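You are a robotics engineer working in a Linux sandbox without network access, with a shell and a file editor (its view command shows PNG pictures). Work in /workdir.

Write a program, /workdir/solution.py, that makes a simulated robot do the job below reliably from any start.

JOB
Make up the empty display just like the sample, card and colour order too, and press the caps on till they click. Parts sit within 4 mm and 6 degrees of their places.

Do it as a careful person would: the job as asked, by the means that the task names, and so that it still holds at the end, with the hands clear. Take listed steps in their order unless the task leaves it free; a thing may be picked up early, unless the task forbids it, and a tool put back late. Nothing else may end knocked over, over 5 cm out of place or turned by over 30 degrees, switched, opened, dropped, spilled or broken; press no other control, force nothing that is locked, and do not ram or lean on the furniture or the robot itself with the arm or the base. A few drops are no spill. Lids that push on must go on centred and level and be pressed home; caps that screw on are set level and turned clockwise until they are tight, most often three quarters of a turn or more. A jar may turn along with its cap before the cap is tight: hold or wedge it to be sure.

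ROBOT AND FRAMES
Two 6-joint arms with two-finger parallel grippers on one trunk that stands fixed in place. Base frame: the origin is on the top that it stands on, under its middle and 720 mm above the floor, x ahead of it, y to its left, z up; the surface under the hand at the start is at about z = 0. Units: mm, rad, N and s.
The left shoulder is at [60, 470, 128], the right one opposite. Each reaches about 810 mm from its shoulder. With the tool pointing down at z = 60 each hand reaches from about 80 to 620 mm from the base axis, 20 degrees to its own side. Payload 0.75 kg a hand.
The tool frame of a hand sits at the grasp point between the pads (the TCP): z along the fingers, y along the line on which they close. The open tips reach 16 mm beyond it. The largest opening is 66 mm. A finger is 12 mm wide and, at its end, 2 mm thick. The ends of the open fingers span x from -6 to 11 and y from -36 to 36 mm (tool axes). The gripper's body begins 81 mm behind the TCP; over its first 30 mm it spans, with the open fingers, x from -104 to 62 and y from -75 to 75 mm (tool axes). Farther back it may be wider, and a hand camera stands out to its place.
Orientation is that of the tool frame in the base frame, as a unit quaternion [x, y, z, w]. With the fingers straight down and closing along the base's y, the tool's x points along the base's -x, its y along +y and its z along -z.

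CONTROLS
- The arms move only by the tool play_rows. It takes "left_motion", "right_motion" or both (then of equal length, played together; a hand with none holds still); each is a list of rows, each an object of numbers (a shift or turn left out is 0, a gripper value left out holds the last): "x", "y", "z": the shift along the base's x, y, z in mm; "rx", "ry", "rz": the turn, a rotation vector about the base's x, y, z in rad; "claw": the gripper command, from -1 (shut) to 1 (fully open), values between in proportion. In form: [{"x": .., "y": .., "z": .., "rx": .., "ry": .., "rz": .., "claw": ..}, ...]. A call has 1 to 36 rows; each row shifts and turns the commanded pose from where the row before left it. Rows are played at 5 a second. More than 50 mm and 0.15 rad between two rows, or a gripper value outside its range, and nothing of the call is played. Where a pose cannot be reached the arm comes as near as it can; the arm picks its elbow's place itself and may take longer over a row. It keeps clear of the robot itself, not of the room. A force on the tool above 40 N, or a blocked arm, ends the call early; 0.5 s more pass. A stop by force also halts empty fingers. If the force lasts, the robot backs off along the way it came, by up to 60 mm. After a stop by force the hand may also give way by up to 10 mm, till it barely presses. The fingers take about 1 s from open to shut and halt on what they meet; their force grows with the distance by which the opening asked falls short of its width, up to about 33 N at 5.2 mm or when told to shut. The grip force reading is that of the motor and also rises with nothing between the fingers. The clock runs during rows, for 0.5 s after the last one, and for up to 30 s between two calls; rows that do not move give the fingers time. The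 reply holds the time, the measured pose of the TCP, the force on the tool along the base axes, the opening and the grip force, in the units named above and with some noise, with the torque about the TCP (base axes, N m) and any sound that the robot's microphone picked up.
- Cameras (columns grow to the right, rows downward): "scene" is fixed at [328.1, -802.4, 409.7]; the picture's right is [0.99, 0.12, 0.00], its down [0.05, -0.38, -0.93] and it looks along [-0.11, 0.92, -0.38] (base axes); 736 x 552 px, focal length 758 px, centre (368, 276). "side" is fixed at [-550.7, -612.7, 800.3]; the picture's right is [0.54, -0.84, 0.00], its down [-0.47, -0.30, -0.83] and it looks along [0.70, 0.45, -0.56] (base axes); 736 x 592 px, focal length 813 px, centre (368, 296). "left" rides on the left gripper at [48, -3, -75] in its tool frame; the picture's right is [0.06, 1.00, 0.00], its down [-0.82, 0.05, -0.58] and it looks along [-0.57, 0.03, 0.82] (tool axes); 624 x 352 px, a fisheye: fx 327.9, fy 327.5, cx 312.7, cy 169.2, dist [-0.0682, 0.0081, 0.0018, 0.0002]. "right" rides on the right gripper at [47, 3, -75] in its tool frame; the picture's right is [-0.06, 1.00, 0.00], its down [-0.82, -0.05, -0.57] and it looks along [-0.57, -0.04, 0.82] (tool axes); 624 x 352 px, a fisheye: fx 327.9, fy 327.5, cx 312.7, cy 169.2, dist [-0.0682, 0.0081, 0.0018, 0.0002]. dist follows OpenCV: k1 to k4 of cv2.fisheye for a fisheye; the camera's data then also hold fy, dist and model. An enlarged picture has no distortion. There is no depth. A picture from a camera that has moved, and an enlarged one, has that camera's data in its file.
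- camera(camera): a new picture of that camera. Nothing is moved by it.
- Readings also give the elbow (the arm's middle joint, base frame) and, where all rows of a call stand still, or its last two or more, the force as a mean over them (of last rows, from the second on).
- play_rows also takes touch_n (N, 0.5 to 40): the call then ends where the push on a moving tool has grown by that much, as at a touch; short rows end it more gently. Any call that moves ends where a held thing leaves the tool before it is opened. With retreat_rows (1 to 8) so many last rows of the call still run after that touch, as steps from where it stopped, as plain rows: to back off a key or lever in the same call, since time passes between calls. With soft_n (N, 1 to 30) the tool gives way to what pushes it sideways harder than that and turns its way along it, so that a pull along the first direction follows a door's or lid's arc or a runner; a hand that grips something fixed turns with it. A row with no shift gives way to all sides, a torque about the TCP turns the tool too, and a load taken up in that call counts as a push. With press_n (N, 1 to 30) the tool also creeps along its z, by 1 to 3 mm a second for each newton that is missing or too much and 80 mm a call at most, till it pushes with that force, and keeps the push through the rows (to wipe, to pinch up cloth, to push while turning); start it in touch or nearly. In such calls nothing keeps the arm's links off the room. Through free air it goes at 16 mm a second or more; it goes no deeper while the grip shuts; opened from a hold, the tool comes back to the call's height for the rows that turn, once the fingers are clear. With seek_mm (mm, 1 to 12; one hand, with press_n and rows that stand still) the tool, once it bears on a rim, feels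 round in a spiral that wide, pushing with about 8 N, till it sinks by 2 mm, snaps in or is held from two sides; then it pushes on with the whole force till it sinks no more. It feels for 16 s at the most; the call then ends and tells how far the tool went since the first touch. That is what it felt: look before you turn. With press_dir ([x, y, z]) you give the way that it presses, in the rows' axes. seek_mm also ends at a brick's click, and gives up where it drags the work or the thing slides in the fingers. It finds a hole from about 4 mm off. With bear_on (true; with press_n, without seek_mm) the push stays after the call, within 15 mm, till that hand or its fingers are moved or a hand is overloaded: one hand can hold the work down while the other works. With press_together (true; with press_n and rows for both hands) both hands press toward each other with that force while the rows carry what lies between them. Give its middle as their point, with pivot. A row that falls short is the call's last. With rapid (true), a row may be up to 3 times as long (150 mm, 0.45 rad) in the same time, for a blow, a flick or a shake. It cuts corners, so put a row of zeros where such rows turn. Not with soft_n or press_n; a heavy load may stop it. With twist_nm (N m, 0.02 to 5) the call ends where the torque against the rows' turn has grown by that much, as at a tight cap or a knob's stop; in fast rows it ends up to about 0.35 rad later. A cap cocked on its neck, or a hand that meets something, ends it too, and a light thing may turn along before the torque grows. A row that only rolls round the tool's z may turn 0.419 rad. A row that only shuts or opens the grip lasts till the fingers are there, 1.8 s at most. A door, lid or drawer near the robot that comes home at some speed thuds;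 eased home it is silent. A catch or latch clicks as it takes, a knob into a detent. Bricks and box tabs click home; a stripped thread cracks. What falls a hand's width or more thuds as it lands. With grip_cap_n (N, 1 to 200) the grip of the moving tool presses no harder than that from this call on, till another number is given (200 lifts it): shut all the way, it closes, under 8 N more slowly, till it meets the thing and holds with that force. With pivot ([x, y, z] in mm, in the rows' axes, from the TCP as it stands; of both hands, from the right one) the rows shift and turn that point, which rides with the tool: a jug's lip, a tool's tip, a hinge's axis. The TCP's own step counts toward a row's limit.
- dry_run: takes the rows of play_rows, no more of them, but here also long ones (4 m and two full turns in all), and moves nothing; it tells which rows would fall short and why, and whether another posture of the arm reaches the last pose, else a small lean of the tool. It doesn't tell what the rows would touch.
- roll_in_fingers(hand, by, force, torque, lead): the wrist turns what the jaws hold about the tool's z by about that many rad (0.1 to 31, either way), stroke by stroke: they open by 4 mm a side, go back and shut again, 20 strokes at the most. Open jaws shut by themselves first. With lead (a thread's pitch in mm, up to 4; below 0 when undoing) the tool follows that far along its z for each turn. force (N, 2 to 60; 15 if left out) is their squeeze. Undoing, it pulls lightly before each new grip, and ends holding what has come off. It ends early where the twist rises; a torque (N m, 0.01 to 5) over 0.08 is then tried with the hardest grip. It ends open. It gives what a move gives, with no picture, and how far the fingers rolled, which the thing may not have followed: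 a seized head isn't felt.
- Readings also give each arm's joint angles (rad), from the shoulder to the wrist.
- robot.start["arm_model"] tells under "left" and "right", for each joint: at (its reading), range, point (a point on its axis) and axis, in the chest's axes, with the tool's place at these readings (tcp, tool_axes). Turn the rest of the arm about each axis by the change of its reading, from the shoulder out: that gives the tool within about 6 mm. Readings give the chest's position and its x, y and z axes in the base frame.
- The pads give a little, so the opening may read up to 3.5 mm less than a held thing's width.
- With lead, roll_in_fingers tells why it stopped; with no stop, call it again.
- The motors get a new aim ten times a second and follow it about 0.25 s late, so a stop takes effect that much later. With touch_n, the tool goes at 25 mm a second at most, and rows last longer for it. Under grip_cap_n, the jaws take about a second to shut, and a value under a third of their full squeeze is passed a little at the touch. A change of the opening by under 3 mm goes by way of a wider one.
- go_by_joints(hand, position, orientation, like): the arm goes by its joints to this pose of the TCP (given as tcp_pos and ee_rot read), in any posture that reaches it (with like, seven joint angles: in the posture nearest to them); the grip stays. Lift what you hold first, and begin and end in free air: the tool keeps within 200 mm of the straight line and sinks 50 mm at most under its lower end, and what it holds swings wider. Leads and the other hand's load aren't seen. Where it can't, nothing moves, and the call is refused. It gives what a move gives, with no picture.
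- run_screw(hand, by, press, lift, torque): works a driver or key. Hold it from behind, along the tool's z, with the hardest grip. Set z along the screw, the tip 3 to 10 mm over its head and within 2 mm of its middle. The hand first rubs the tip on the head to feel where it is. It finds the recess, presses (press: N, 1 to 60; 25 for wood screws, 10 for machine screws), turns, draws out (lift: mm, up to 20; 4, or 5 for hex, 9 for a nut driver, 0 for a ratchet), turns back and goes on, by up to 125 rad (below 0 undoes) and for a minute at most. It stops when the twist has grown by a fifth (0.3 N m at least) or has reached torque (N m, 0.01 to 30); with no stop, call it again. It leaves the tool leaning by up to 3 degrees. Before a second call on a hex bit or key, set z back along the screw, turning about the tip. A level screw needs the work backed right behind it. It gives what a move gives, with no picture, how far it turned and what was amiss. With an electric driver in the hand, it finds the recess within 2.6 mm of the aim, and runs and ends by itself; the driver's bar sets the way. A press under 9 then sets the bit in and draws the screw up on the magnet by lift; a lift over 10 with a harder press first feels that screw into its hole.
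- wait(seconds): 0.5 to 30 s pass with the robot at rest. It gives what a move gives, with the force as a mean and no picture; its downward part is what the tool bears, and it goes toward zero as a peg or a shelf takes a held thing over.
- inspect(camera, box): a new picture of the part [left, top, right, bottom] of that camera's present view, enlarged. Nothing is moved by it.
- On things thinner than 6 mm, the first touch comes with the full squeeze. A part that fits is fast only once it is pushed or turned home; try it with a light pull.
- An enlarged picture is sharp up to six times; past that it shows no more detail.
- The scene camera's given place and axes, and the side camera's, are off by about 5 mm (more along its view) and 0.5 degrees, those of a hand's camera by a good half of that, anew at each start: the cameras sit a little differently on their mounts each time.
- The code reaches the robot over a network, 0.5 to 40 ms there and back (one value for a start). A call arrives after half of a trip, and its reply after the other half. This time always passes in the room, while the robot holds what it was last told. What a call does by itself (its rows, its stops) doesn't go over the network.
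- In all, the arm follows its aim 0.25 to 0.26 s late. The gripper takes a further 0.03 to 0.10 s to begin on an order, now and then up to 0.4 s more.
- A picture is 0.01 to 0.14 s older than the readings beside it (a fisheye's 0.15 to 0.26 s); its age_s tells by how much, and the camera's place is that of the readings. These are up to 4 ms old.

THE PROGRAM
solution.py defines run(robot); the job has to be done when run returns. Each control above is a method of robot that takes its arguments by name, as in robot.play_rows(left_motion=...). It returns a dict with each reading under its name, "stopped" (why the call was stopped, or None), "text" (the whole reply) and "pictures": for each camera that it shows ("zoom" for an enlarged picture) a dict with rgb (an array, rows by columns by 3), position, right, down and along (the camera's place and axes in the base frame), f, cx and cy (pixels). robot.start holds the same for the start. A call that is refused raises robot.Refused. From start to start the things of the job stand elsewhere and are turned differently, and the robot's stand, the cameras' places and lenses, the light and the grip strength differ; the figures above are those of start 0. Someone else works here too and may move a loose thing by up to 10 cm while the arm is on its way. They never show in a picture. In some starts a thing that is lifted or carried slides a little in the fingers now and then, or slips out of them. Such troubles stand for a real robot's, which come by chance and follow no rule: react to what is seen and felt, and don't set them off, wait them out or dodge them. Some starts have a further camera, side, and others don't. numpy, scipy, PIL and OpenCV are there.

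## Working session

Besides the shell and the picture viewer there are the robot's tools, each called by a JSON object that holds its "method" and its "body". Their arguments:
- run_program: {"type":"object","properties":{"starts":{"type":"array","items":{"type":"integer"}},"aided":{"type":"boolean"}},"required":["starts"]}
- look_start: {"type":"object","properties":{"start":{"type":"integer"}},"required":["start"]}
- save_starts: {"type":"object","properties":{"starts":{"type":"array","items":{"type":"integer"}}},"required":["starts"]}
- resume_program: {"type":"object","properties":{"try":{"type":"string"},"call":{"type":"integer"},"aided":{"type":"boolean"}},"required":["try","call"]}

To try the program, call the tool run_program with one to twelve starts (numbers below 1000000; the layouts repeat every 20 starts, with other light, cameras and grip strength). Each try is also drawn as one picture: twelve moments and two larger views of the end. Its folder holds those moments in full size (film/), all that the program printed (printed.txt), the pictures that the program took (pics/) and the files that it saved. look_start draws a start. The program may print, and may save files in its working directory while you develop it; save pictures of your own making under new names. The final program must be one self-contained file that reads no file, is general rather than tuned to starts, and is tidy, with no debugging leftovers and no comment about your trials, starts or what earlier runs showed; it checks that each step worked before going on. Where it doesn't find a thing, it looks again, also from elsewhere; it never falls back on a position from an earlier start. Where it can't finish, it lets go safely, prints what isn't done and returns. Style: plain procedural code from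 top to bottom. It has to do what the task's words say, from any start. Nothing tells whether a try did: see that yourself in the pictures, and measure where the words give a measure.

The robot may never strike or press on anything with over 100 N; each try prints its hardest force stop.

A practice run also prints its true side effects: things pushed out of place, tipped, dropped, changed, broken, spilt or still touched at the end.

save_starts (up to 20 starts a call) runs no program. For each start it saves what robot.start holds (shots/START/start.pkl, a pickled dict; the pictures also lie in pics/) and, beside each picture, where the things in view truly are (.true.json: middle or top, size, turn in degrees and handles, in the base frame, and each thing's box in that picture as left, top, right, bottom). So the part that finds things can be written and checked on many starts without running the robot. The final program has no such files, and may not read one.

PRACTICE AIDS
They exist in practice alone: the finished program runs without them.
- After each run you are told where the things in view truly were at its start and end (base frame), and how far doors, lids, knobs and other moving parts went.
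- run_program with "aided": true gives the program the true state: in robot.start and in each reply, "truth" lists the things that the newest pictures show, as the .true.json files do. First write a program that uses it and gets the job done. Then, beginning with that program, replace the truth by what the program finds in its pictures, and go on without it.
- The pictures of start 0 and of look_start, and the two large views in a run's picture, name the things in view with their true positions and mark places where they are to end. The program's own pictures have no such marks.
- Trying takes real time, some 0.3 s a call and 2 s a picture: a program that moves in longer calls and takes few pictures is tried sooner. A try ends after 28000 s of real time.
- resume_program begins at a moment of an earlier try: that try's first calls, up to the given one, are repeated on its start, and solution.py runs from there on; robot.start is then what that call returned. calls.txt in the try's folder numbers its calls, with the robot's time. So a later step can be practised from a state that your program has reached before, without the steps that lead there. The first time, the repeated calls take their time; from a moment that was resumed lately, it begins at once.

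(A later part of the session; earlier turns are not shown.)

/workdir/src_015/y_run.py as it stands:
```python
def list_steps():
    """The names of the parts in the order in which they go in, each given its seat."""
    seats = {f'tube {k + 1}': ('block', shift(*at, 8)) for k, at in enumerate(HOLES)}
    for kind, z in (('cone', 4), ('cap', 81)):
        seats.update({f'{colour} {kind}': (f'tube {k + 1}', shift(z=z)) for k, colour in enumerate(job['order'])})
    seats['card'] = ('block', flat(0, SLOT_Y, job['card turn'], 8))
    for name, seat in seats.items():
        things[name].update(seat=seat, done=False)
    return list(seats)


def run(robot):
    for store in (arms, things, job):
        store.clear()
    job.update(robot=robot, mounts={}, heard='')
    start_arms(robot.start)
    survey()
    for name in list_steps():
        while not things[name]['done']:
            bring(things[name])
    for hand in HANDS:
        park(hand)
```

```bash
cd /workdir && cat src/j_recover.py src/y_run.py src/z_dev.py build.py dev.py ed.py
```

```text
# ---------------------------------------------------------------- putting trouble right

def withdraw(hand):
    """Take a hand out of the way; it keeps a loose part that it still holds."""
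    arm, part = arms[hand], things.get(arms[hand]['load'])
    if part and part['clicked']:
        let_go(hand, part['seat'][0])
    elif part and not grip_holds(hand, part):
        arm['load'] = part['on'] = None
        del things[part['name']]
    if not arm['load'] and arm['opening'] < 24:
        set_opening(hand, arm['opening'] + 10)
    if true_tool(hand)[2, 3] < 200:
        rise(hand, 60, learn=False)
    park(hand)


def take_stock(views):
    """Check that the things on the table stand where they stood, and search for those that do not."""
    standing = [thing for thing in things.values() if thing['kind'] in FOOTPRINTS and thing['kind'] != 'sample' and not thing['on']]
    moved = [thing for thing in standing
             if not measure(thing['name'], best_views(views, thing['T'], thing['name']), STANDING, start=levelled(thing['T']), least=.5)]
    families = [{name: things.pop(name) for name in family(thing['name'])} for thing in moved]
    for thing, members in zip(moved, families):
        x, y = thing['T'][:2, 3]
        reach = 130 + FOOTPRINTS[thing['kind']][1] / 2
        found = find(thing['name'], thing['kind'], views, (x - reach, x + reach, y - reach, y + reach), look=thing['colour'])
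        log('MOVED', thing['name'], found and (found['share'], found['T'][:3, 3] - thing['T'][:3, 3])) #DEV
        if found or thing['kind'] != 'cap':
            things.update(members)
        if found:
            period = FOOTPRINTS[thing['kind']][3]
            place_thing(thing['name'], found['T'] @ turn('z', -period * np.round(yaw_of(inv(thing['T']) @ found['T']) / period)))


def is_at(part, base, place):
    """Look from close by whether a part stands at this place in or on a base."""
    things[part['name']] = part
    part.update(T=things[base]['T'] @ place, on=base)
    X = apply(part['T'], thing_balls(part)[:, :3])
    hand = min((hand for hand in HANDS if not arms[hand]['load']), key=lambda hand: np.linalg.norm(X[0] - shoulder(hand)))
    watch(hand, X, part['name'])
    view = look_at(hand, X.mean(0), 240)
    park(hand)
    measure(root_of(base), [view], STANDING, start=levelled(things[root_of(base)]['T']), least=.55)
    return measure(part['name'], [view], LET_GO[part['kind']], least=.45)


def locate(part, views):
    """Find a part that is in no hand: at its seat, where it came from, or on the table."""
    if is_at(part, *part['seat']):
        part['done'] = sits(part)
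    elif not (part['home'] and is_at(part, *part['home'])):
        del things[part['name']]
        found = part['kind'] == 'cap' and find(part['name'], 'cap', views, look=part['colour'])
        log('LOST', part['name'], found and (found['share'], found['T'][:3, 3])) #DEV
        if found:
            part.update(T=found['T'], on=None)
            things[part['name']] = part


def recover(part):
    """After trouble with a part: clear the hands away, look at everything again and find the part."""
    for hand in sorted(HANDS, key=lambda hand: -true_tool(hand)[2, 3]):
        withdraw(hand)
    views = survey_views()
    take_stock(views)
    if part['on'] not in HANDS:
        locate(part, views)


# ---------------------------------------------------------------- the job

def list_parts():
    """The parts in the order in which they go in, each with its seat and the parts that must be in before it."""
    parts = []

    def add(name, kind, seat, after=(), colour=None):
        part = things.get(name) or new_thing(name, kind, None, colour=colour)
        home = part['on'] and (part['on'], inv(things[part['on']]['T']) @ part['T'])
        part.update(seat=seat, home=home, after=after, done=False, clicked=False)
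        parts.append(part)
        return part

    tubes = [add(f'tube {k + 1}', 'tube', ('block', shift(*at, 8))) for k, at in enumerate(HOLES)]
    cones = [add(f'{colour} cone', 'cone', (tube['name'], shift(z=4)), [tube], colour) for tube, colour in zip(tubes, job['order'])]
    for tube, cone in zip(tubes, cones):
        add(f"{cone['colour']} cap", 'cap', (tube['name'], shift(z=81)), [tube, cone], cone['colour'])
    add('card', 'card', ('block', flat(0, SLOT_Y, job['card turn'], 8)))
    return parts


def work_on(part):
    """Bring a part to its seat, looking again after each trouble; one that will not go in is set down."""
    failures = (Trouble, job['robot'].Refused)
    for _ in range(8):
        try:
            bring(part)
        except failures as trouble:
            print(f'Looking again: {trouble}.')
            log('TROUBLE', trouble) #DEV
            with suppress(*failures):
                recover(part)
        if part['done']:
            return
    if part['on'] in HANDS:
        with suppress(*failures):
            set_down(part['on'], part, anew=False)


def run(robot):
    for store in (arms, things, job):
        store.clear()
    job.update(robot=robot, surveys=0)
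    start_arms(robot.start)
    try:
        survey()
    except (Trouble, robot.Refused) as trouble:
        print(f'Nothing is done: {trouble}.')
        return
    parts = list_parts()
    for part in parts:
        if all(earlier['done'] for earlier in part['after']):
            work_on(part)
    for hand in HANDS:
        with suppress(Trouble, robot.Refused):
            withdraw(hand)
    missing = [part['name'] for part in parts if not part['done']]
    print(f"Not in place: {', '.join(missing)}." if missing else 'The display is made up.')


# ---------------------------------------------------------------- development harness
import pickle, time as _time, os as _os, traceback as _tb
RESUME = None
_log = open('log.txt', 'w')
_state = dict(n=0, t=0., shown=0)
np.set_printoptions(precision=2, suppress=True, linewidth=200)
def _fmt(a):
    if isinstance(a, (float, np.floating)): return '%.2f' % a
    if isinstance(a, (tuple, list)): return '(' + ' '.join(_fmt(b) for b in a) + ')'
    return str(a)
def log(*a):
    print('[%d %.0fs]' % (_state['n'], _state['t']), *map(_fmt, a), file=_log, flush=True)
def SHOW(view, thing, T, tag=''):
    im = np.clip(view['img'], 0, 255).astype(np.uint8)
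    for th, P in (zip(thing, T) if isinstance(thing, list) else [(thing, T)]):
        E = edges(view, th, P, 7)
        for u in in_picture(view, P, E)[0] if len(E) else []:
            cv2.circle(im, tuple(np.round((u - .5) * 16).astype(int).tolist()), 16, (0, 255, 255), -1, cv2.LINE_AA, 4)
    _os.makedirs('dbg', exist_ok=True); _state['shown'] += 1
    name = '%04d_%03d_%s' % (_state['n'], _state['shown'], (tag or (thing[0] if isinstance(thing, list) else thing)['name']).replace(' ', ''))
    cv2.putText(im, name, (5, 18), 0, .6, (255, 255, 0), 2)
    cv2.imwrite('dbg/%s.jpg' % name, im[..., ::-1], [1, 90])
_states = open('states.pkl', 'wb')
def _snap(): return arms, {n: {k: v for k, v in t.items() if k != 'shapes'} for n, t in things.items()}, {k: v for k, v in job.items() if k != 'robot'}
_make_view, _fit = make_view, fit
def make_view(hand, picture): return dict(_make_view(hand, picture), n=_state['n'])
def fit(thing, views, spread, frame=None, start=None):
    r = _fit(thing, views, spread, frame, start)
    if 'seat' in things.get('card', {}) and thing['name'] in things and len(views) < 3:
        import sys
        pickle.dump(('fit', _state['n'], _snap(), dict(name=thing['name'], views=[{k: x for k, x in v.items() if k not in ('img', 'gradients')} for v in views],
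                    spread=spread, frame=frame, start=start, res=r, by='/'.join(sys._getframe(k).f_code.co_name for k in (1, 2, 3)))), _states)
    return r
class _Logged:
    def __init__(s, robot):
        s.robot, s.start, s.f = robot, robot.start, open('replies.pkl', 'wb'); s.Refused = robot.Refused; s.upto = 0
        if RESUME and type(robot).__name__ != 'Replay':
            s.old, s.upto = open('/workdir/runs/%s/replies.pkl' % RESUME[0], 'rb'), RESUME[1]; s.start = pickle.load(s.old)
        pickle.dump(s.start, s.f)
    def __getattr__(s, name):
        def call(**k):
            if _state['n'] < s.upto:
                n0, k0, r = pickle.load(s.old); assert n0 == name, ('resume diverged', _state['n'], n0, name)
            else: r = getattr(s.robot, name)(**k)
            pickle.dump(('state', _state['n'], _snap()), _states); _states.flush()
            _state['n'] += 1; _state['t'] = r.get('time', _state['t'])
            if type(s.robot).__name__ != 'Replay': pickle.dump((name, k, r), s.f); s.f.flush()
            if r.get('stopped'): log('STOPPED', r['stopped'])
            for l in r['text'].split('\n'):
                if not l.startswith(('time', 'left_', 'right_', 'chest')) and name != 'inspect' and l.strip() and 'joints allow' not in l: log('TEXT', l[:300])
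            return r
        return call
_run = run
def run(robot):
    t = _time.time()
    try: _run(_Logged(robot))
    except Exception:
        log(_tb.format_exc()); print('CRASH', _tb.format_exc()[-400:])
    pickle.dump(('state', _state['n'], _snap()), _states); _states.flush()
    log('real', _time.time() - t, 'cpu', _time.process_time())
"build.py [final] -> solution.py"
import glob,sys
final='final' in sys.argv
src=''.join(open(f).read() for f in sorted(glob.glob('/workdir/src/[a-%s]_*.py'%('y' if final else 'z'))))
if final: src=''.join(l for l in src.splitlines(True) if '#DEV' not in l)
compile(src,'s','exec');open('/workdir/solution.py','w').write(src);print(len(src.splitlines()),'lines')
"offline helpers: K=load(); replay(K,'runs/NNN') re-runs the program on the logged replies"
import glob,pickle,sys,os,types,numpy as np,cv2,time
sys.path.insert(0,'/workdir')
from mont import mont
def load():
    os.makedirs('/workdir/v/rp',exist_ok=True);os.chdir('/workdir/v/rp');os.system('rm -rf dbg')
    m=types.ModuleType('core');src=''.join(open(f).read() for f in sorted(glob.glob('/workdir/src/[a-z]_*.py')))
    open('/workdir/v/core.py','w').write(src);exec(compile(src,'/workdir/v/core.py','exec'),m.__dict__);return m
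class End(BaseException): pass
class Replay:
    replay=1;Refused=KeyError
    def __init__(s,d,upto=10**9): s.f=open(f'/workdir/runs/{d}/replies.pkl','rb');s.start=pickle.load(s.f);s.n=0;s.upto=upto
    def __getattr__(s,name):
        def call(**k):
            if s.n>=s.upto: raise End
            try: n,kk,r=pickle.load(s.f)
            except EOFError: raise End
            s.n+=1
            if n!=name: print('replay diverged at',s.n,name,n);raise End
            return r
        return call
def replay(K,d,upto=10**9):
    try: K.run(Replay(d,upto))
    except End: pass
def replies(d):
    f=open(f'/workdir/runs/{d}/replies.pkl','rb');yield 'start',{},pickle.load(f)
    while True:
        try: yield pickle.load(f)
        except EOFError: return
def states(d):
    f=open(f'/workdir/runs/{d}/states.pkl','rb')
    while True:
        try: yield pickle.load(f)
        except EOFError: return
def restore(K,snap):
    for store,new in zip((K.arms,K.things,K.job),snap): store.clear();store.update(new)
    for t in K.things.values(): t['shapes']=K.shapes_of(t['kind'],t['colour'])
def state_at(K,d,n):
    "restore the program's state as it was after n calls"
    restore(K,[s for s in states(d) if s[0]=='state' and s[1]==n][0][2])
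def fits(K,d,want=lambda n,s:True):
    "yields (n, fit inputs) with the state restored"
    R=list(replies(d))
    for s in states(d):
        if s[0]=='fit' and want(s[1],s[3]):
            restore(K,s[2]);K._state['n']=s[1]
            for v in s[3]['views']: v.update(img=R[v['n']][2]['pictures']['zoom']['rgb'].astype(np.float32),gradients={})
            yield s[1],s[3]
def sub(f,a,b):
    p='/workdir/src/'+f;s=open(p).read();assert s.count(a)==1,(f,a,s.count(a));open(p,'w').write(s.replace(a,b))
```

```bash
cd /workdir && python3 build.py
```

```text
1695 lines
```

{"method": "run_program", "body": {"starts": [0,1,2,3,4,5,7,8]}}

```text
start 0: the program ran to its end; ended at 804 s after 493 calls; force stops 0; side effects: none; picture: runs/017_start0/film.png
truly, at the start (base frame, mm): display block middle [231.0, -107.0, 17.0], turned -160.0 degrees; header card middle [496.0, 111.0, 79.0], turned -75.0 degrees; clear tube middle [255.0, 204.0, 52.0], turned -68.0 degrees; brown cone middle [347.0, -237.0, 48.0], turned -88.0 degrees; clear tube middle [274.0, 158.0, 52.0], turned -68.0 degrees; pink cone middle [297.0, -239.0, 48.0], turned -88.0 degrees; clear tube middle [302.0, 223.0, 52.0], turned -68.0 degrees; white cone middle [349.0, -287.0, 48.0], turned -88.0 degrees; clear tube middle [320.0, 176.0, 52.0], turned -68.0 degrees; green cone middle [299.0, -289.0, 48.0], turned -88.0 degrees; brown cap middle [444.0, -261.0, 8.0], turned -12.0 degrees; pink cap middle [397.0, 29.0, 8.0], turned 20.0 degrees; white cap middle [401.0, -157.0, 8.0], turned 87.0 degrees; green cap middle [135.0, -215.0, 8.0], turned 154.0 degrees; tube rack middle [288.0, 190.0, 15.0], turned -68.0 degrees; card holder middle [494.0, 110.0, 12.0], turned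 -75.0 degrees
truly, at the end (base frame, mm): display block middle [231.0, -107.0, 17.0], turned -160.0 degrees; header card middle [240.0, -135.0, 81.0], turned -160.0 degrees; clear tube middle [290.0, -68.0, 55.0], turned 142.0 degrees; brown cone middle [289.0, -68.0, 54.0], turned 171.0 degrees; clear tube middle [246.0, -84.0, 55.0], turned 134.0 degrees; pink cone middle [247.0, -85.0, 54.0], turned 171.0 degrees; clear tube middle [203.0, -101.0, 55.0], turned 117.0 degrees; white cone middle [202.0, -102.0, 54.0], turned 173.0 degrees; clear tube middle [160.0, -116.0, 55.0], turned 120.0 degrees; green cone middle [158.0, -118.0, 54.0], turned 173.0 degrees; brown cap middle [290.0, -68.0, 97.0], turned 3.0 degrees; pink cap middle [246.0, -84.0, 97.0], turned 126.0 degrees; white cap middle [203.0, -101.0, 97.0], turned 104.0 degrees; green cap middle [160.0, -116.0, 97.0], turned -53.0 degrees; cone rack middle [320.0, -265.0, 14.0], turned -88.0 degrees; tube rack middle [287.0, 193.0, 15.0], turned -69.0 degrees
The display is made up.

start 1: the program ran to its end; ended at 918 s after 545 calls; force stops 0; side effects: none; picture: runs/017_start1/film.png
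truly, at the start (base frame, mm): display block middle [117.0, 238.0, 17.0], turned 47.0 degrees; header card middle [469.0, 159.0, 79.0], turned -86.0 degrees; clear tube middle [265.0, 313.0, 52.0], turned -94.0 degrees; brown cone middle [426.0, -166.0, 48.0], turned -96.0 degrees; clear tube middle [261.0, 263.0, 52.0], turned -94.0 degrees; pink cone middle [377.0, -161.0, 48.0], turned -96.0 degrees; clear tube middle [315.0, 309.0, 52.0], turned -94.0 degrees; white cone middle [421.0, -216.0, 48.0], turned -96.0 degrees; clear tube middle [311.0, 259.0, 52.0], turned -94.0 degrees; green cone middle [372.0, -211.0, 48.0], turned -96.0 degrees; brown cap middle [337.0, 113.0, 8.0], turned 105.0 degrees; pink cap middle [349.0, 178.0, 8.0], turned -85.0 degrees; white cap middle [285.0, -268.0, 8.0], turned 10.0 degrees; green cap middle [382.0, 64.0, 8.0], turned 91.0 degrees; tube rack middle [288.0, 286.0, 15.0], turned -94.0 degrees; cone rack middle [399.0, -189.0, 14.0], turned -96.0 degrees
truly, at the end (base frame, mm): display block middle [117.0, 238.0, 17.0], turned 48.0 degrees; header card middle [97.0, 256.0, 81.0], turned 48.0 degrees; clear tube middle [82.0, 176.0, 55.0], turned -21.0 degrees; brown cone middle [83.0, 177.0, 54.0], turned 33.0 degrees; clear tube middle [113.0, 211.0, 55.0], turned -3.0 degrees; pink cone middle [114.0, 210.0, 54.0], turned -30.0 degrees; clear tube middle [144.0, 245.0, 55.0], turned -137.0 degrees; white cone middle [144.0, 245.0, 54.0], turned -167.0 degrees; clear tube middle [175.0, 278.0, 55.0], turned -125.0 degrees; green cone middle [175.0, 276.0, 54.0], turned -3.0 degrees; brown cap middle [82.0, 176.0, 97.0], turned 65.0 degrees; pink cap middle [113.0, 211.0, 97.0], turned -92.0 degrees; white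 cap middle [144.0, 245.0, 97.0], turned 163.0 degrees; green cap middle [175.0, 278.0, 97.0], turned -157.0 degrees; tube rack middle [285.0, 291.0, 15.0], turned -95.0 degrees
The display is made up.

start 2: the program ran to its end; ended at 1004 s after 629 calls; force stops 0; side effects: none; picture: runs/017_start2/film.png
truly, at the start (base frame, mm): display block middle [222.0, -4.0, 17.0], turned -52.0 degrees; header card middle [444.0, 163.0, 79.0], turned -70.0 degrees; clear tube middle [188.0, 260.0, 52.0], turned -123.0 degrees; brown cone middle [294.0, -261.0, 48.0], turned -73.0 degrees; clear tube middle [161.0, 218.0, 52.0], turned -123.0 degrees; pink cone middle [246.0, -276.0, 48.0], turned -73.0 degrees; clear tube middle [230.0, 233.0, 52.0], turned -123.0 degrees; white cone middle [309.0, -309.0, 48.0], turned -73.0 degrees; clear tube middle [203.0, 191.0, 52.0], turned -123.0 degrees; green cone middle [261.0, -323.0, 48.0], turned -73.0 degrees; brown cap middle [373.0, -158.0, 8.0], turned -20.0 degrees; pink cap middle [296.0, -163.0, 8.0], turned -107.0 degrees; white cap middle [421.0, -148.0, 8.0], turned -91.0 degrees; green cap middle [80.0, -84.0, 8.0], turned -90.0 degrees; card holder middle [442.0, 162.0, 12.0], turned -70.0 degrees; tube rack middle [195.0, 225.0, 15.0], turned -123.0 degrees
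truly, at the end (base frame, mm): display block middle [222.0, -3.0, 17.0], turned -52.0 degrees; header card middle [246.0, 15.0, 81.0], turned -52.0 degrees; clear tube middle [224.0, -30.0, 55.0], turned 73.0 degrees; brown cone middle [167.0, 42.0, 54.0], turned 83.0 degrees; clear tube middle [167.0, 41.0, 55.0], turned -139.0 degrees; pink cone middle [195.0, 4.0, 54.0], turned 83.0 degrees; clear tube middle [252.0, -68.0, 55.0], turned 68.0 degrees; white cone middle [223.0, -31.0, 54.0], turned 87.0 degrees; clear tube middle [195.0, 4.0, 55.0], turned -118.0 degrees; green cone middle [252.0, -68.0, 54.0], turned 75.0 degrees; brown cap middle [167.0, 41.0, 97.0], turned 144.0 degrees; pink cap middle [195.0, 4.0, 97.0], turned -63.0 degrees; white cap middle [224.0, -30.0, 97.0], turned 170.0 degrees; green cap middle [252.0, -68.0, 97.0], turned 9.0 degrees; cone rack middle [276.0, -294.0, 14.0], turned -74.0 degrees; tube rack middle [193.0, 227.0, 15.0], turned -122.0 degrees
Looking again: the card does not go in.
The display is made up.

start 3: the program ran to its end; ended at 1081 s after 650 calls; force stops 0; side effects: none; picture: runs/017_start3/film.png
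truly, at the start (base frame, mm): display block middle [200.0, -156.0, 17.0], turned 77.0 degrees; header card middle [402.0, 172.0, 79.0], turned -70.0 degrees; clear tube middle [220.0, 139.0, 52.0], turned -60.0 degrees; brown cone middle [417.0, -305.0, 48.0], turned -88.0 degrees; clear tube middle [246.0, 96.0, 52.0], turned -60.0 degrees; pink cone middle [367.0, -307.0, 48.0], turned -88.0 degrees; clear tube middle [263.0, 165.0, 52.0], turned -60.0 degrees; white cone middle [419.0, -355.0, 48.0], turned -88.0 degrees; clear tube middle [289.0, 121.0, 52.0], turned -60.0 degrees; green cone middle [369.0, -357.0, 48.0], turned -88.0 degrees; brown cap middle [335.0, -74.0, 8.0], turned 50.0 degrees; pink cap middle [404.0, -457.0, 8.0], turned -62.0 degrees; white cap middle [268.0, 5.0, 8.0], turned -130.0 degrees; green cap middle [118.0, 43.0, 8.0], turned -112.0 degrees; tube rack middle [255.0, 130.0, 15.0], turned -60.0 degrees; card holder middle [400.0, 171.0, 12.0], turned -70.0 degrees
truly, at the end (base frame, mm): display block middle [200.0, -157.0, 17.0], turned 77.0 degrees; header card middle [175.0, -151.0, 81.0], turned 77.0 degrees; clear tube middle [200.0, -228.0, 55.0], turned 20.0 degrees; brown cone middle [200.0, -229.0, 54.0], turned -38.0 degrees; clear tube middle [211.0, -182.0, 55.0], turned 85.0 degrees; pink cone middle [211.0, -183.0, 54.0], turned -40.0 degrees; clear tube middle [221.0, -138.0, 55.0], turned -62.0 degrees; white cone middle [221.0, -140.0, 54.0], turned -20.0 degrees; clear tube middle [230.0, -94.0, 55.0], turned -71.0 degrees; green cone middle [231.0, -94.0, 54.0], turned 108.0 degrees; brown cap middle [200.0, -228.0, 97.0], turned -177.0 degrees; pink cap middle [211.0, -182.0, 97.0], turned -25.0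 degrees; white cap middle [221.0, -138.0, 97.0], turned 170.0 degrees; green cap middle [230.0, -94.0, 97.0], turned -59.0 degrees; cone rack middle [393.0, -332.0, 14.0], turned -88.0 degrees
Looking again: the tube 1 sticks on its way in.
Looking again: the white cone does not sit in its place.
The display is made up.

start 4: the program ran to its end; ended at 813 s after 497 calls; force stops 0; side effects: none; picture: runs/017_start4/film.png
truly, at the start (base frame, mm): display block middle [424.0, 1.0, 17.0], turned -19.0 degrees; header card middle [397.0, 195.0, 79.0], turned -88.0 degrees; clear tube middle [256.0, 231.0, 52.0], turned -116.0 degrees; brown cone middle [365.0, -191.0, 48.0], turned -60.0 degrees; clear tube middle [234.0, 186.0, 52.0], turned -116.0 degrees; pink cone middle [321.0, -216.0, 48.0], turned -60.0 degrees; clear tube middle [301.0, 209.0, 52.0], turned -116.0 degrees; white cone middle [390.0, -235.0, 48.0], turned -60.0 degrees; clear tube middle [279.0, 164.0, 52.0], turned -116.0 degrees; green cone middle [346.0, -259.0, 48.0], turned -60.0 degrees; brown cap middle [285.0, -109.0, 8.0], turned -169.0 degrees; pink cap middle [231.0, -333.0, 8.0], turned -79.0 degrees; white cap middle [221.0, -61.0, 8.0], turned 123.0 degrees; green cap middle [139.0, -236.0, 8.0], turned -114.0 degrees; cone rack middle [356.0, -225.0, 14.0], turned -60.0 degrees; card holder middle [395.0, 195.0, 12.0], turned -88.0 degrees
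truly, at the end (base frame, mm): display block middle [424.0, 2.0, 17.0], turned -18.0 degrees; header card middle [433.0, 26.0, 81.0], turned -18.0 degrees; clear tube middle [441.0, -21.0, 55.0], turned 155.0 degrees; brown cone middle [354.0, 9.0, 54.0], turned 69.0 degrees; clear tube middle [354.0, 8.0, 55.0], turned 104.0 degrees; pink cone middle [396.0, -5.0, 54.0], turned 100.0 degrees; clear tube middle [485.0, -36.0, 55.0], turned 117.0 degrees; white cone middle [441.0, -20.0, 54.0], turned 48.0 degrees; clear tube middle [397.0, -6.0, 55.0], turned 105.0 degrees; green cone middle [486.0, -38.0, 54.0], turned 65.0 degrees; brown cap middle [354.0, 8.0, 97.0], turned -59.0 degrees; pink cap middle [397.0, -6.0, 97.0], turned 70.0 degrees; white cap middle [441.0, -21.0, 97.0], turned -119.0 degrees; green cap middle [485.0, -36.0, 97.0], turned 69.0 degrees; cone rack middle [354.0, -227.0, 14.0], turned -61.0 degrees; tube rack middle [265.0, 201.0, 15.0], turned -116.0 degrees
The display is made up.

start 5: the program ran to its end; ended at 771 s after 495 calls; force stops 0; side effects: none; picture: runs/017_start5/film.png
truly, at the start (base frame, mm): display block middle [358.0, 10.0, 17.0], turned 33.0 degrees; header card middle [408.0, 225.0, 79.0], turned -92.0 degrees; clear tube middle [251.0, 296.0, 52.0], turned -87.0 degrees; brown cone middle [464.0, -131.0, 48.0], turned -65.0 degrees; clear tube middle [254.0, 246.0, 52.0], turned -87.0 degrees; pink cone middle [419.0, -152.0, 48.0], turned -65.0 degrees; clear tube middle [301.0, 298.0, 52.0], turned -87.0 degrees; white cone middle [485.0, -176.0, 48.0], turned -65.0 degrees; clear tube middle [304.0, 248.0, 52.0], turned -87.0 degrees; green cone middle [440.0, -197.0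, 48.0], turned -65.0 degrees; brown cap middle [165.0, 6.0, 8.0], turned -21.0 degrees; pink cap middle [103.0, -1.0, 8.0], turned -87.0 degrees; white cap middle [346.0, -225.0, 8.0], turned 56.0 degrees; green cap middle [281.0, -261.0, 8.0], turned 33.0 degrees; card holder middle [405.0, 225.0, 12.0], turned -92.0 degrees; tube rack middle [277.0, 272.0, 15.0], turned -87.0 degrees
truly, at the end (base frame, mm): display block middle [358.0, 10.0, 17.0], turned 33.0 degrees; header card middle [343.0, 35.0, 81.0], turned 33.0 degrees; clear tube middle [310.0, -41.0, 55.0], turned 55.0 degrees; brown cone middle [309.0, -40.0, 54.0], turned -54.0 degrees; clear tube middle [348.0, -16.0, 55.0], turned 29.0 degrees; pink cone middle [348.0, -15.0, 54.0], turned -49.0 degrees; clear tube middle [387.0, 10.0, 55.0], turned -115.0 degrees; white cone middle [385.0, 11.0, 54.0], turned -48.0 degrees; clear tube middle [425.0, 35.0, 55.0], turned -85.0 degrees; green cone middle [424.0, 36.0, 54.0], turned 37.0 degrees; brown cap middle [310.0, -41.0, 97.0], turned 92.0 degrees; pink cap middle [348.0, -16.0, 97.0], turned 23.0 degrees; white cap middle [387.0, 10.0, 97.0], turned -142.0 degrees; green cap middle [425.0, 35.0, 97.0], turned -166.0 degrees; tube rack middle [272.0, 275.0, 15.0], turned -87.0 degrees; card holder middle [404.0, 225.0, 12.0], turned -92.0 degrees
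The display is made up.

start 7: the program ran to its end; ended at 805 s after 496 calls; force stops 0; side effects: none; picture: runs/017_start7/film.png
truly, at the start (base frame, mm): display block middle [237.0, -13.0, 17.0], turned 178.0 degrees; header card middle [434.0, 231.0, 79.0], turned -114.0 degrees; clear tube middle [188.0, 146.0, 52.0], turned -93.0 degrees; brown cone middle [435.0, -161.0, 48.0], turned -93.0 degrees; clear tube middle [185.0, 96.0, 52.0], turned -93.0 degrees; pink cone middle [385.0, -158.0, 48.0], turned -93.0 degrees; clear tube middle [238.0, 144.0, 52.0], turned -93.0 degrees; white cone middle [432.0, -211.0, 48.0], turned -93.0 degrees; clear tube middle [235.0, 94.0, 52.0], turned -93.0 degrees; green cone middle [382.0, -208.0, 48.0], turned -93.0 degrees; brown cap middle [403.0, 58.0, 8.0], turned -14.0 degrees; pink cap middle [213.0, -100.0, 8.0], turned -65.0 degrees; white cap middle [244.0, -253.0, 8.0], turned 135.0 degrees; green cap middle [347.0, 114.0, 8.0], turned 127.0 degrees; cone rack middle [409.0, -185.0, 14.0], turned -93.0 degrees; tube rack middle [212.0, 120.0, 15.0], turned -93.0 degrees
truly, at the end (base frame, mm): display block middle [237.0, -13.0, 17.0], turned 178.0 degrees; header card middle [236.0, -40.0, 81.0], turned 178.0 degrees; clear tube middle [306.0, 0.0, 55.0], turned -95.0 degrees; brown cone middle [307.0, 0.0, 54.0], turned 51.0 degrees; clear tube middle [261.0, 1.0, 55.0], turned 23.0 degrees; pink cone middle [262.0, 0.0, 54.0], turned 60.0 degrees; clear tube middle [215.0, 3.0, 55.0], turned 167.0 degrees; white cone middle [217.0, 1.0, 54.0], turned 76.0 degrees; clear tube middle [169.0, 6.0, 55.0], turned -97.0 degrees; green cone middle [170.0, 4.0, 54.0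], turned 65.0 degrees; brown cap middle [306.0, 0.0, 97.0], turned 28.0 degrees; pink cap middle [261.0, 1.0, 97.0], turned -63.0 degrees; white cap middle [215.0, 3.0, 97.0], turned -72.0 degrees; green cap middle [169.0, 6.0, 97.0], turned 144.0 degrees
The display is made up.

start 8: the program ran to its end; ended at 1117 s after 707 calls; force stops 0; side effects: none; picture: runs/017_start8/film.png
truly, at the start (base frame, mm): display block middle [230.0, -54.0, 17.0], turned -63.0 degrees; header card middle [394.0, 57.0, 79.0], turned -95.0 degrees; clear tube middle [122.0, 198.0, 52.0], turned -63.0 degrees; brown cone middle [276.0, -223.0, 48.0], turned -100.0 degrees; clear tube middle [145.0, 154.0, 52.0], turned -63.0 degrees; pink cone middle [227.0, -215.0, 48.0], turned -100.0 degrees; clear tube middle [167.0, 221.0, 52.0], turned -63.0 degrees; white cone middle [268.0, -272.0, 48.0], turned -100.0 degrees; clear tube middle [189.0, 176.0, 52.0], turned -63.0 degrees; green cone middle [218.0, -264.0, 48.0], turned -100.0 degrees; brown cap middle [46.0, -206.0, 8.0], turned 84.0 degrees; pink cap middle [367.0, -163.0, 8.0], turned 76.0 degrees; white cap middle [50.0, -106.0, 8.0], turned 19.0 degrees; green cap middle [457.0, -233.0, 8.0], turned 153.0 degrees; card holder middle [391.0, 58.0, 12.0], turned -95.0 degrees; sample display middle [525.0, -60.0, 77.0], turned -93.0 degrees
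truly, at the end (base frame, mm): display block middle [230.0, -54.0, 17.0], turned -63.0 degrees; header card middle [253.0, -42.0, 81.0], turned -63.0 degrees; clear tube middle [185.0, 0.0, 55.0], turned 173.0 degrees; brown cone middle [184.0, 1.0, 54.0], turned 81.0 degrees; clear tube middle [206.0, -40.0, 55.0], turned 174.0 degrees; pink cone middle [205.0, -39.0, 54.0], turned 60.0 degrees; clear tube middle [226.0, -82.0, 55.0], turned 141.0 degrees; white cone middle [226.0, -82.0, 54.0], turned 75.0 degrees; clear tube middle [247.0, -123.0, 55.0], turned 159.0 degrees; green cone middle [247.0, -122.0, 54.0], turned 47.0 degrees; brown cap middle [185.0, 0.0, 97.0], turned 124.0 degrees; pink cap middle [206.0, -40.0, 97.0], turned 101.0 degrees; white cap middle [226.0, -82.0, 97.0], turned 139.0 degrees; green cap middle [247.0, -123.0, 97.0], turned 50.0 degrees; cone rack middle [245.0, -247.0, 14.0], turned -99.0 degrees
Looking again: the card does not go in.
The display is made up.
```

```bash
cd /workdir && cp -r src src_017 && for d in runs/017_start*; do echo == $d; grep -E "TROUBLE|BLOCKED|MOVED|LOST|STOPPED|real" $d/log.txt | cut -c1-140; done
```

```text
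== runs/017_start0
[493 804s] real 892.55 cpu 71.95
== runs/017_start1
[378 653s] BLOCKED pink cap 0 0 0
[516 875s] BLOCKED card 0 0 0
[545 918s] real 985.52 cpu 79.37
== runs/017_start2
[63 138s] BLOCKED tube 1 0 0 0
[79 157s] BLOCKED tube 1 0 0.50 0.20
[483 776s] BLOCKED card 0 0 0
[495 790s] BLOCKED card 0 0.50 0.20
[505 802s] BLOCKED card 0 -0.50 -0.20
[512 811s] BLOCKED card 0.80 0 0.10
[524 825s] BLOCKED card -0.80 0 -0.10
[533 836s] BLOCKED card 0 1.30 0.20
[544 848s] BLOCKED card 0 -1.30 -0.20
[553 859s] BLOCKED card 1.50 0 0
[560 868s] BLOCKED card -1.50 0 0
[561 869s] TROUBLE the card does not go in
[629 1004s] real 1119.81 cpu 85.98
== runs/017_start3
[68 144s] BLOCKED tube 1 0 0 0
[95 180s] TROUBLE the tube 1 sticks on its way in
[270 469s] BLOCKED tube 4 0 0 0
[372 612s] TROUBLE the white cone does not sit in its place
[650 1081s] real 1177.27 cpu 93.41
== runs/017_start4
[166 300s] BLOCKED tube 4 0 0 0
[457 758s] BLOCKED card 0 0 0
[469 772s] BLOCKED card 0 0.50 0.20
[497 814s] real 945.56 cpu 69.90
== runs/017_start5
[166 281s] BLOCKED tube 4 0 0 0
[495 771s] real 887.12 cpu 70.71
== runs/017_start7
[496 805s] real 912.49 cpu 70.97
== runs/017_start8
[63 141s] BLOCKED tube 1 0 0 0
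[112 217s] BLOCKED tube 2 0 0 0
[477 782s] BLOCKED card 0 0 0
[490 797s] BLOCKED card 0 0.50 0.20
[501 810s] BLOCKED card 0 -0.50 -0.20
[513 824s] BLOCKED card 0.80 0 0.10
[524 836s] BLOCKED card -0.80 0 -0.10
[535 850s] BLOCKED card 0 1.30 0.20
[546 862s] BLOCKED card 0 -1.30 -0.20
[553 871s] BLOCKED card 1.50 0 0
[561 880s] BLOCKED card -1.50 0 0
[562 881s] TROUBLE the card does not go in
[611 996s] BLOCKED card 0 0 0
[623 1010s] BLOCKED card 0 0.50 0.20
[634 1022s] BLOCKED card 0 -0.50 -0.20
[642 1032s] BLOCKED card 0.80 0 0.10
[649 1040s] BLOCKED card -0.80 0 -0.10
[657 1050s] BLOCKED card 0 1.30 0.20
[668 1062s] BLOCKED card 0 -1.30 -0.20
[683 1080s] BLOCKED card 1.50 0 0
[707 1117s] real 1289.84 cpu 86.93
```

View /workdir/runs/017_start0/film.png

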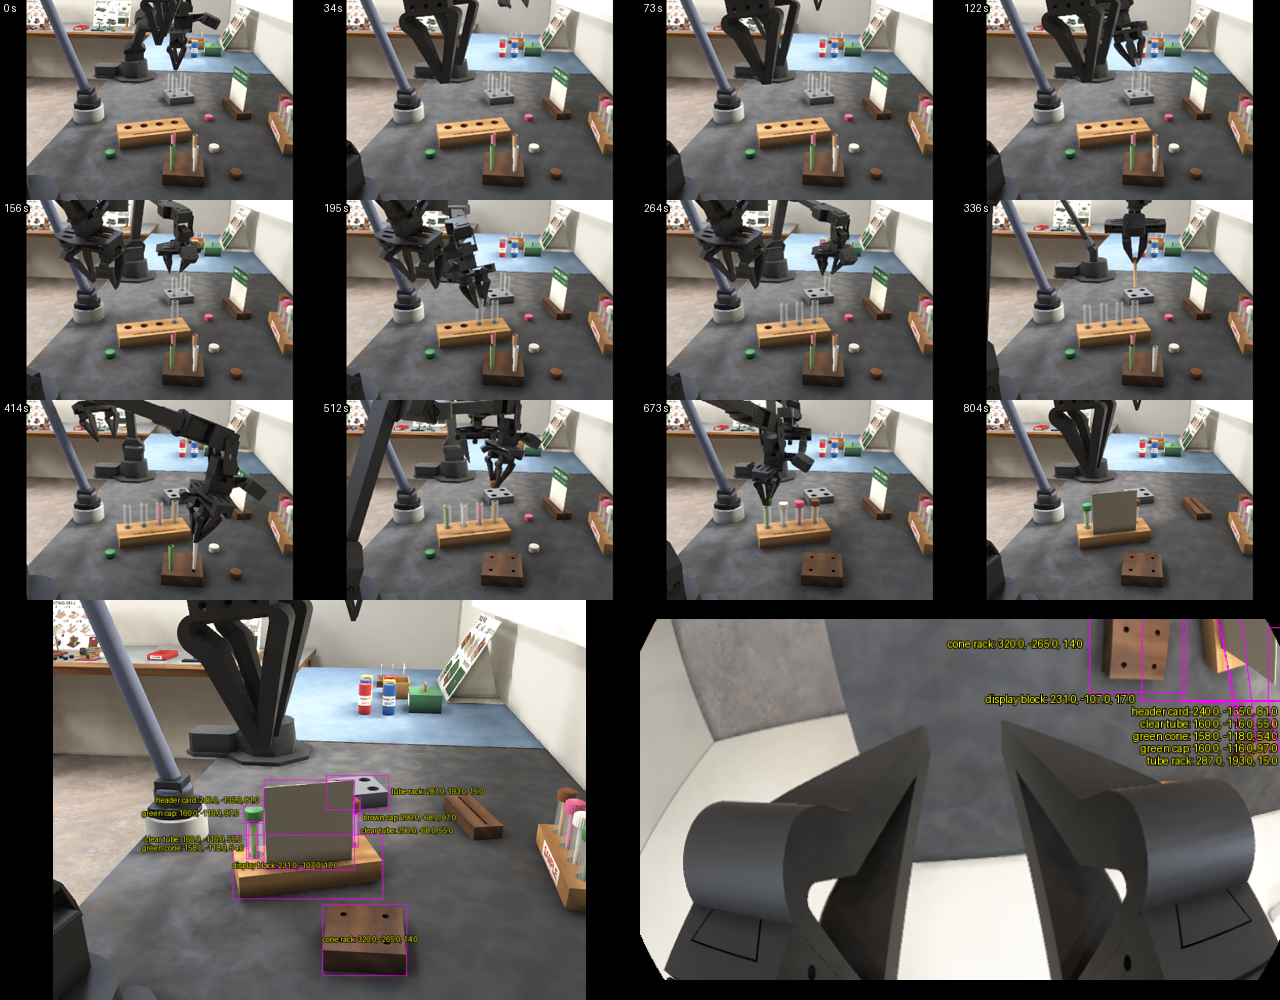

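```bash
cd /workdir && awk '/PLAN card/{f=1} f' runs/017_start8/log.txt | cut -c1-150 | head -90
```

```text
[448 735s] PLAN card 0.12 0.12 left -10.00 [  1.07   0.   139.31]
[451 743s]   fit holder 1.00 93 [-1.43 -0.2  -0.71 -0.   -0.01 -0.22]
[451 743s]   fit card 0.93 106 [ 0.04 -0.39  0.05 -1.34 -0.    0.04]
[453 746s] settle left 1 [-0.12  0.43  1.31] [-0.03 -0.25 -0.2 ]
[454 746s]   fit card 0.93 124 [ 0.04 -0.39  0.06 -0.03 -0.01 -0.02]
[455 748s] settle left 1 [ 0.38 -0.2   0.41] [ 0.07 -0.23 -0.07]
[456 749s] gripped card 1.30
[460 757s] watch right 2.03 [210.  38.   0.] 380.00
[463 764s]   block left 0.81 96 [ 2.63 -0.7   1.03 -0.05 -0.07  0.01]
[463 764s]   block right 0.98 581 [-2.89  0.29 -1.33  0.18  0.37  0.25]
[463 764s]   held card 0.95 264 [-0.63  1.88 -0.71  0.75  0.2   0.14]
[468 772s] settle left 2 [ 0.08 -0.95 -0.5 ] [-0.26  0.06  0.05]
[470 772s]   block left 0.68 81 [ 0.03  0.48  0.18 -0.01  0.05 -0.06]
[470 772s]   block right 0.98 531 [-2.68 -0.18 -1.59  0.13  0.37  0.2 ]
[470 772s]   held card 0.97 286 [-0.05 -0.02  0.09  0.01  0.02 -0.02]
[475 778s] settle left 4 [-0.98  0.68 -0.41] [0.08 0.16 0.09]
[475 778s] dip from [-0.04 -0.68  3.61 -0.17 -0.48  0.09]
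[476 780s] dip to [ 0.58 -0.79 -1.25 -0.14 -0.08  0.08]
[477 782s] dip to [ 1.59 -0.85 -1.27 -0.12 -0.01  0.09]
[477 782s] BLOCKED card 0 0 0
[483 789s] settle left 4 [-0.55  0.3   0.23] [ 0.01  0.21 -0.05]
[485 789s]   block left 0.71 80 [-0.14  0.01  0.16 -0.    0.01 -0.18]
[485 789s]   block right 0.97 568 [-2.63 -0.04 -1.81  0.13  0.33  0.39]
[485 789s]   held card 0.98 286 [-0.39  0.04  0.49  0.03  0.22 -0.02]
[488 792s] settle left 3 [-0.06 -0.19 -0.93] [-0.3   0.04  0.14]
[488 792s] dip from [ 1.15  0.27  3.09 -0.23 -0.88  0.14]
[489 795s] dip to [ 3.34  0.02 -1.01 -0.23 -0.78  0.14]
[490 797s] dip to [ 3.86 -0.19 -0.84 -0.23 -0.72  0.13]
[490 797s] BLOCKED card 0 0.50 0.20
[492 799s] settle left 1 [ 0.46 -0.01 -0.1 ] [0.07 0.2  0.04]
[494 799s]   block left 0.69 81 [ 0.14 -0.03  0.16  0.01 -0.    0.12]
[494 799s]   block right 0.96 563 [-2.81 -0.08 -2.    0.17  0.34  0.25]
[494 799s]   held card 0.98 302 [-2.04  0.01  0.3   0.01  0.88  0.  ]
[499 805s] settle left 4 [ 0.65 -0.46  2.54] [-0.07 -0.19 -0.11]
[499 805s] dip from [ 1.7  -0.23  6.55  0.07 -0.78 -0.12]
[500 808s] dip to [ 2.33 -0.14 -0.89  0.21 -0.21 -0.12]
[501 810s] dip to [ 3.27 -0.25 -0.73  0.2  -0.27 -0.14]
[501 810s] BLOCKED card 0 -0.50 -0.20
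[504 813s] settle left 2 [0.78 0.53 0.53] [-0.02 -0.15 -0.09]
[506 813s]   block left 0.68 71 [-0.19 -0.37  0.02  0.01 -0.01  0.19]
[506 813s]   block right 0.99 563 [-2.46  0.35 -2.06  0.1   0.38  0.04]
[506 813s]   held card 0.97 285 [-1.35 -0.02 -0.16 -0.01  0.46  0.01]
[511 819s] settle left 4 [-0.05  1.13 -0.45] [0.19 0.07 0.04]
[511 819s] dip from [ 0.78  0.35  3.56 -0.04 -0.42  0.04]
[512 822s] dip to [ 3.17  0.31 -1.21 -0.02 -0.32  0.05]
[513 824s] dip to [ 4.51 -0.17 -1.32 -0.03 -0.39  0.02]
[513 824s] BLOCKED card 0.80 0 0.10
[516 827s] settle left 2 [-0.15 -0.27 -0.14] [-0.06 -0.03 -0.04]
[518 827s]   block left 0.67 72 [ 0.2   0.18  0.13 -0.01  0.   -0.04]
[518 827s]   block right 0.99 552 [-2.61  0.21 -2.23  0.15  0.36  0.08]
[518 827s]   held card 0.95 310 [-1.13  0.    0.01 -0.    0.54 -0.01]
[522 832s] settle left 4 [0.22 0.17 0.53] [ 0.01  0.03 -0.  ]
[522 832s] dip from [ 0.15  0.17  4.55 -0.09 -0.6  -0.  ]
[523 834s] dip to [ 0.42 -0.33 -1.37 -0.07 -0.11 -0.02]
[524 836s] dip to [ 1.22 -0.06 -1.21 -0.05 -0.12  0.01]
[524 836s] BLOCKED card -0.80 0 -0.10
[526 839s] settle left 1 [0.93 0.37 0.77] [-0.16 -0.07 -0.01]
[528 839s]   block left 0.71 72 [ 0.02  0.1   0.04  0.01  0.   -0.01]
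[528 839s]   block right 0.99 568 [-2.85  0.18 -2.29  0.17  0.42  0.12]
[528 839s]   held card 0.99 288 [-0.76  0.02  0.34  0.02  0.29 -0.02]
[533 845s] settle left 4 [-0.43  0.48  1.45] [0.02 0.06 0.1 ]
[533 845s] dip from [ 0.38  1.03  5.46 -0.11 -0.59  0.1 ]
[534 848s] dip to [ 0.82  0.74 -0.92 -0.05  0.05  0.06]
[535 850s] dip to [ 2.61  0.52 -1.04 -0.06 -0.11  0.06]
[535 850s] BLOCKED card 0 1.30 0.20
[541 857s] settle left 4 [-0.93 -0.43  0.23] [-0.09  0.1   0.03]
[543 857s]   block left 0.66 67 [-0.05  0.3  -0.02 -0.01  0.01  0.06]
[543 857s]   block right 0.98 529 [-2.67 -0.11 -2.16  0.08  0.38  0.06]
[543 857s]   held card 0.97 293 [-0.62  0.04 -0.13  0.02  0.31 -0.02]
[544 858s] settle left 1 [-0.21  0.43  0.63] [ 0.17  0.16 -0.02]
[544 858s] dip from [ 0.52 -1.41  4.64 -0.14 -0.4  -0.02]
[545 860s] dip to [ 1.04 -1.36 -1.01 -0.07  0.09 -0.12]
[546 862s] dip to [ 2.09 -1.6  -1.06 -0.07  0.05 -0.14]
[546 862s] BLOCKED card 0 -1.30 -0.20
[549 866s] settle left 2 [-0.03 -0.29 -0.32] [-0.2   0.   -0.05]
[551 866s]   block left 0.67 67 [-0.02 -0.33  0.03  0.01 -0.01  0.01]
[551 866s]   block right 0.98 558 [-2.29  0.2  -2.12  0.15  0.39  0.03]
[551 866s]   held card 0.96 292 [-0.4  -0.03  0.04 -0.01  0.17  0.  ]
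[551 866s] settle left 0 [ 0.07  0.18 -0.32] [-0.04  0.1  -0.06]
[551 866s] dip from [ 2.49 -0.83  3.71 -0.21 -0.64 -0.1 ]
[552 869s] dip to [ 2.04 -0.01 -1.2  -0.14 -0.2  -0.08]
[553 871s] dip to [ 2.25 -0.01 -1.2  -0.14 -0.23 -0.07]
[553 871s] BLOCKED card 1.50 0 0
[555 873s] settle left 1 [-0.71  0.4  -0.29] [ 0.04  0.15 -0.09]
[557 873s]   block left 0.67 70 [ 0.3   0.04  0.05 -0.01  0.01 -0.03]
[557 873s]   block right 0.99 547 [-2.66  0.13 -2.12  0.17  0.37  0.07]
[557 873s]   held card 0.96 306 [-0.79  0.03  0.03  0.    0.44  0.02]
[559 876s] settle left 2 [-0.18 -0.13 -1.33] [-0.07  0.11 -0.09]
[559 876s] dip from [-0.46 -0.33  2.69 -0.2  -0.65 -0.09]
[560 878s] dip to [ 0.4  -0.16 -1.38 -0.15 -0.34 -0.06]
```

```bash
cd /workdir && for s in 0 1 2 3 4 5 7 8; do echo == $s; awk '/PLAN card/{f=1} f' runs/017_start$s/log.txt | grep -E "PLAN|watch|dip|BLOCKED" | cut -c1-110 | tail -7; done
```

```text
== 0
[433 687s] PLAN card inf 3.45 left 40.00 [-30.06  -0.   135.52]
[445 716s] watch right 1.59 [195.  50. 225.] 300.00
[460 755s] watch left 1.82 [105.  38. 225.] 380.00
[478 777s] dip from [-1.09 -2.17  5.1  -1.11  0.49 -0.04]
[479 779s] dip to [  0.18   0.1  -10.34   0.77  -0.66   0.04]
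== 1
[498 848s] watch right 2.07 [315.  25.  90.] 380.00
[514 871s] dip from [-1.84 -1.66  4.36 -1.26  1.3   0.04]
[515 874s] dip to [-0.74 -2.92 -0.58 -0.24 -0.12 -0.01]
[516 875s] dip to [ 2.14 -5.99 -0.87  0.24 -1.44 -0.12]
[516 875s] BLOCKED card 0 0 0
[527 886s] dip from [-2.13 -1.51  4.33 -1.2   1.25  0.08]
[528 888s] dip to [  1.33   3.46 -10.6    1.44  -1.53   0.16]
== 2
[558 863s] dip from [-0.11  0.07  2.56 -0.18 -0.78  0.02]
[559 866s] dip to [-0.87 -0.21 -0.29 -0.03 -0.32  0.06]
[560 868s] dip to [-0.76 -1.58 -0.2  -0.1  -0.13  0.01]
[560 868s] BLOCKED card -1.50 0 0
[599 962s] watch right 1.87 [225.  38. 135.] 380.00
[613 978s] dip from [ 0.76  0.02  2.86 -0.11 -0.54 -0.07]
[614 981s] dip to [-1.22  0.95 -7.68  0.23  0.57 -0.05]
== 3
[581 955s] PLAN card inf 3.96 left 40.00 [-30.06  -0.   135.52]
[596 986s] watch right 1.51 [195.  50. 225.] 300.00
[612 1022s] watch left 2.42 [60. 38.  0.] 300.00
[631 1049s] dip from [ 2.22 -0.5   2.87 -0.18 -1.11 -0.05]
[632 1051s] dip to [ 4.28 -0.51 -1.25 -0.12 -0.73 -0.07]
[633 1053s] dip to [  3.12  -0.15 -13.24   0.05   0.99  -0.03]
== 4
[457 758s] BLOCKED card 0 0 0
[467 768s] dip from [-0.    1.24  3.66 -0.14 -0.3  -0.01]
[468 770s] dip to [ 1.74  0.8   1.07 -0.08 -0.42 -0.09]
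[469 772s] dip to [ 3.66 -1.51  1.02 -0.03 -0.71 -0.39]
[469 772s] BLOCKED card 0 0.50 0.20
[479 782s] dip from [ 0.33 -0.69  5.28 -0.28 -0.49  0.02]
[480 785s] dip to [  0.02  -0.26 -11.53   0.29   0.64   0.02]
== 5
[449 692s] PLAN card 0.23 0.23 left 10.00 [  3.85   0.   138.44]
[464 724s] watch right 1.97 [300.  25.  45.] 380.00
[477 740s] dip from [-0.05 -1.02  4.63 -0.72  0.04  0.11]
[478 742s] dip to [  0.31   2.53 -11.72   0.95   0.05   0.12]
== 7
[455 739s] PLAN card 0.32 0.32 left 20.00 [  5.09   0.   137.66]
[470 767s] watch right 1.07 [270.  25. 270.] 300.00
[478 774s] dip from [-0.64  0.98  4.67  0.36 -0.04  0.27]
[479 776s] dip to [  1.25  -0.92 -10.51  -1.01  -0.68   0.22]
== 8
[668 1062s] BLOCKED card 0 -1.30 -0.20
[681 1075s] dip from [ 1.91  0.66  2.9   0.03 -0.5  -0.37]
[682 1078s] dip to [ 3.45  0.37 -1.1   0.03 -0.26 -0.02]
[683 1080s] dip to [ 4.56  0.23 -1.3  -0.03 -0.28  0.19]
[683 1080s] BLOCKED card 1.50 0 0
[692 1088s] dip from [-0.31  0.23  3.74 -0.01 -0.7  -0.14]
[693 1090s] dip to [-1.41 -0.01 -9.92  0.09  0.45 -0.15]
```

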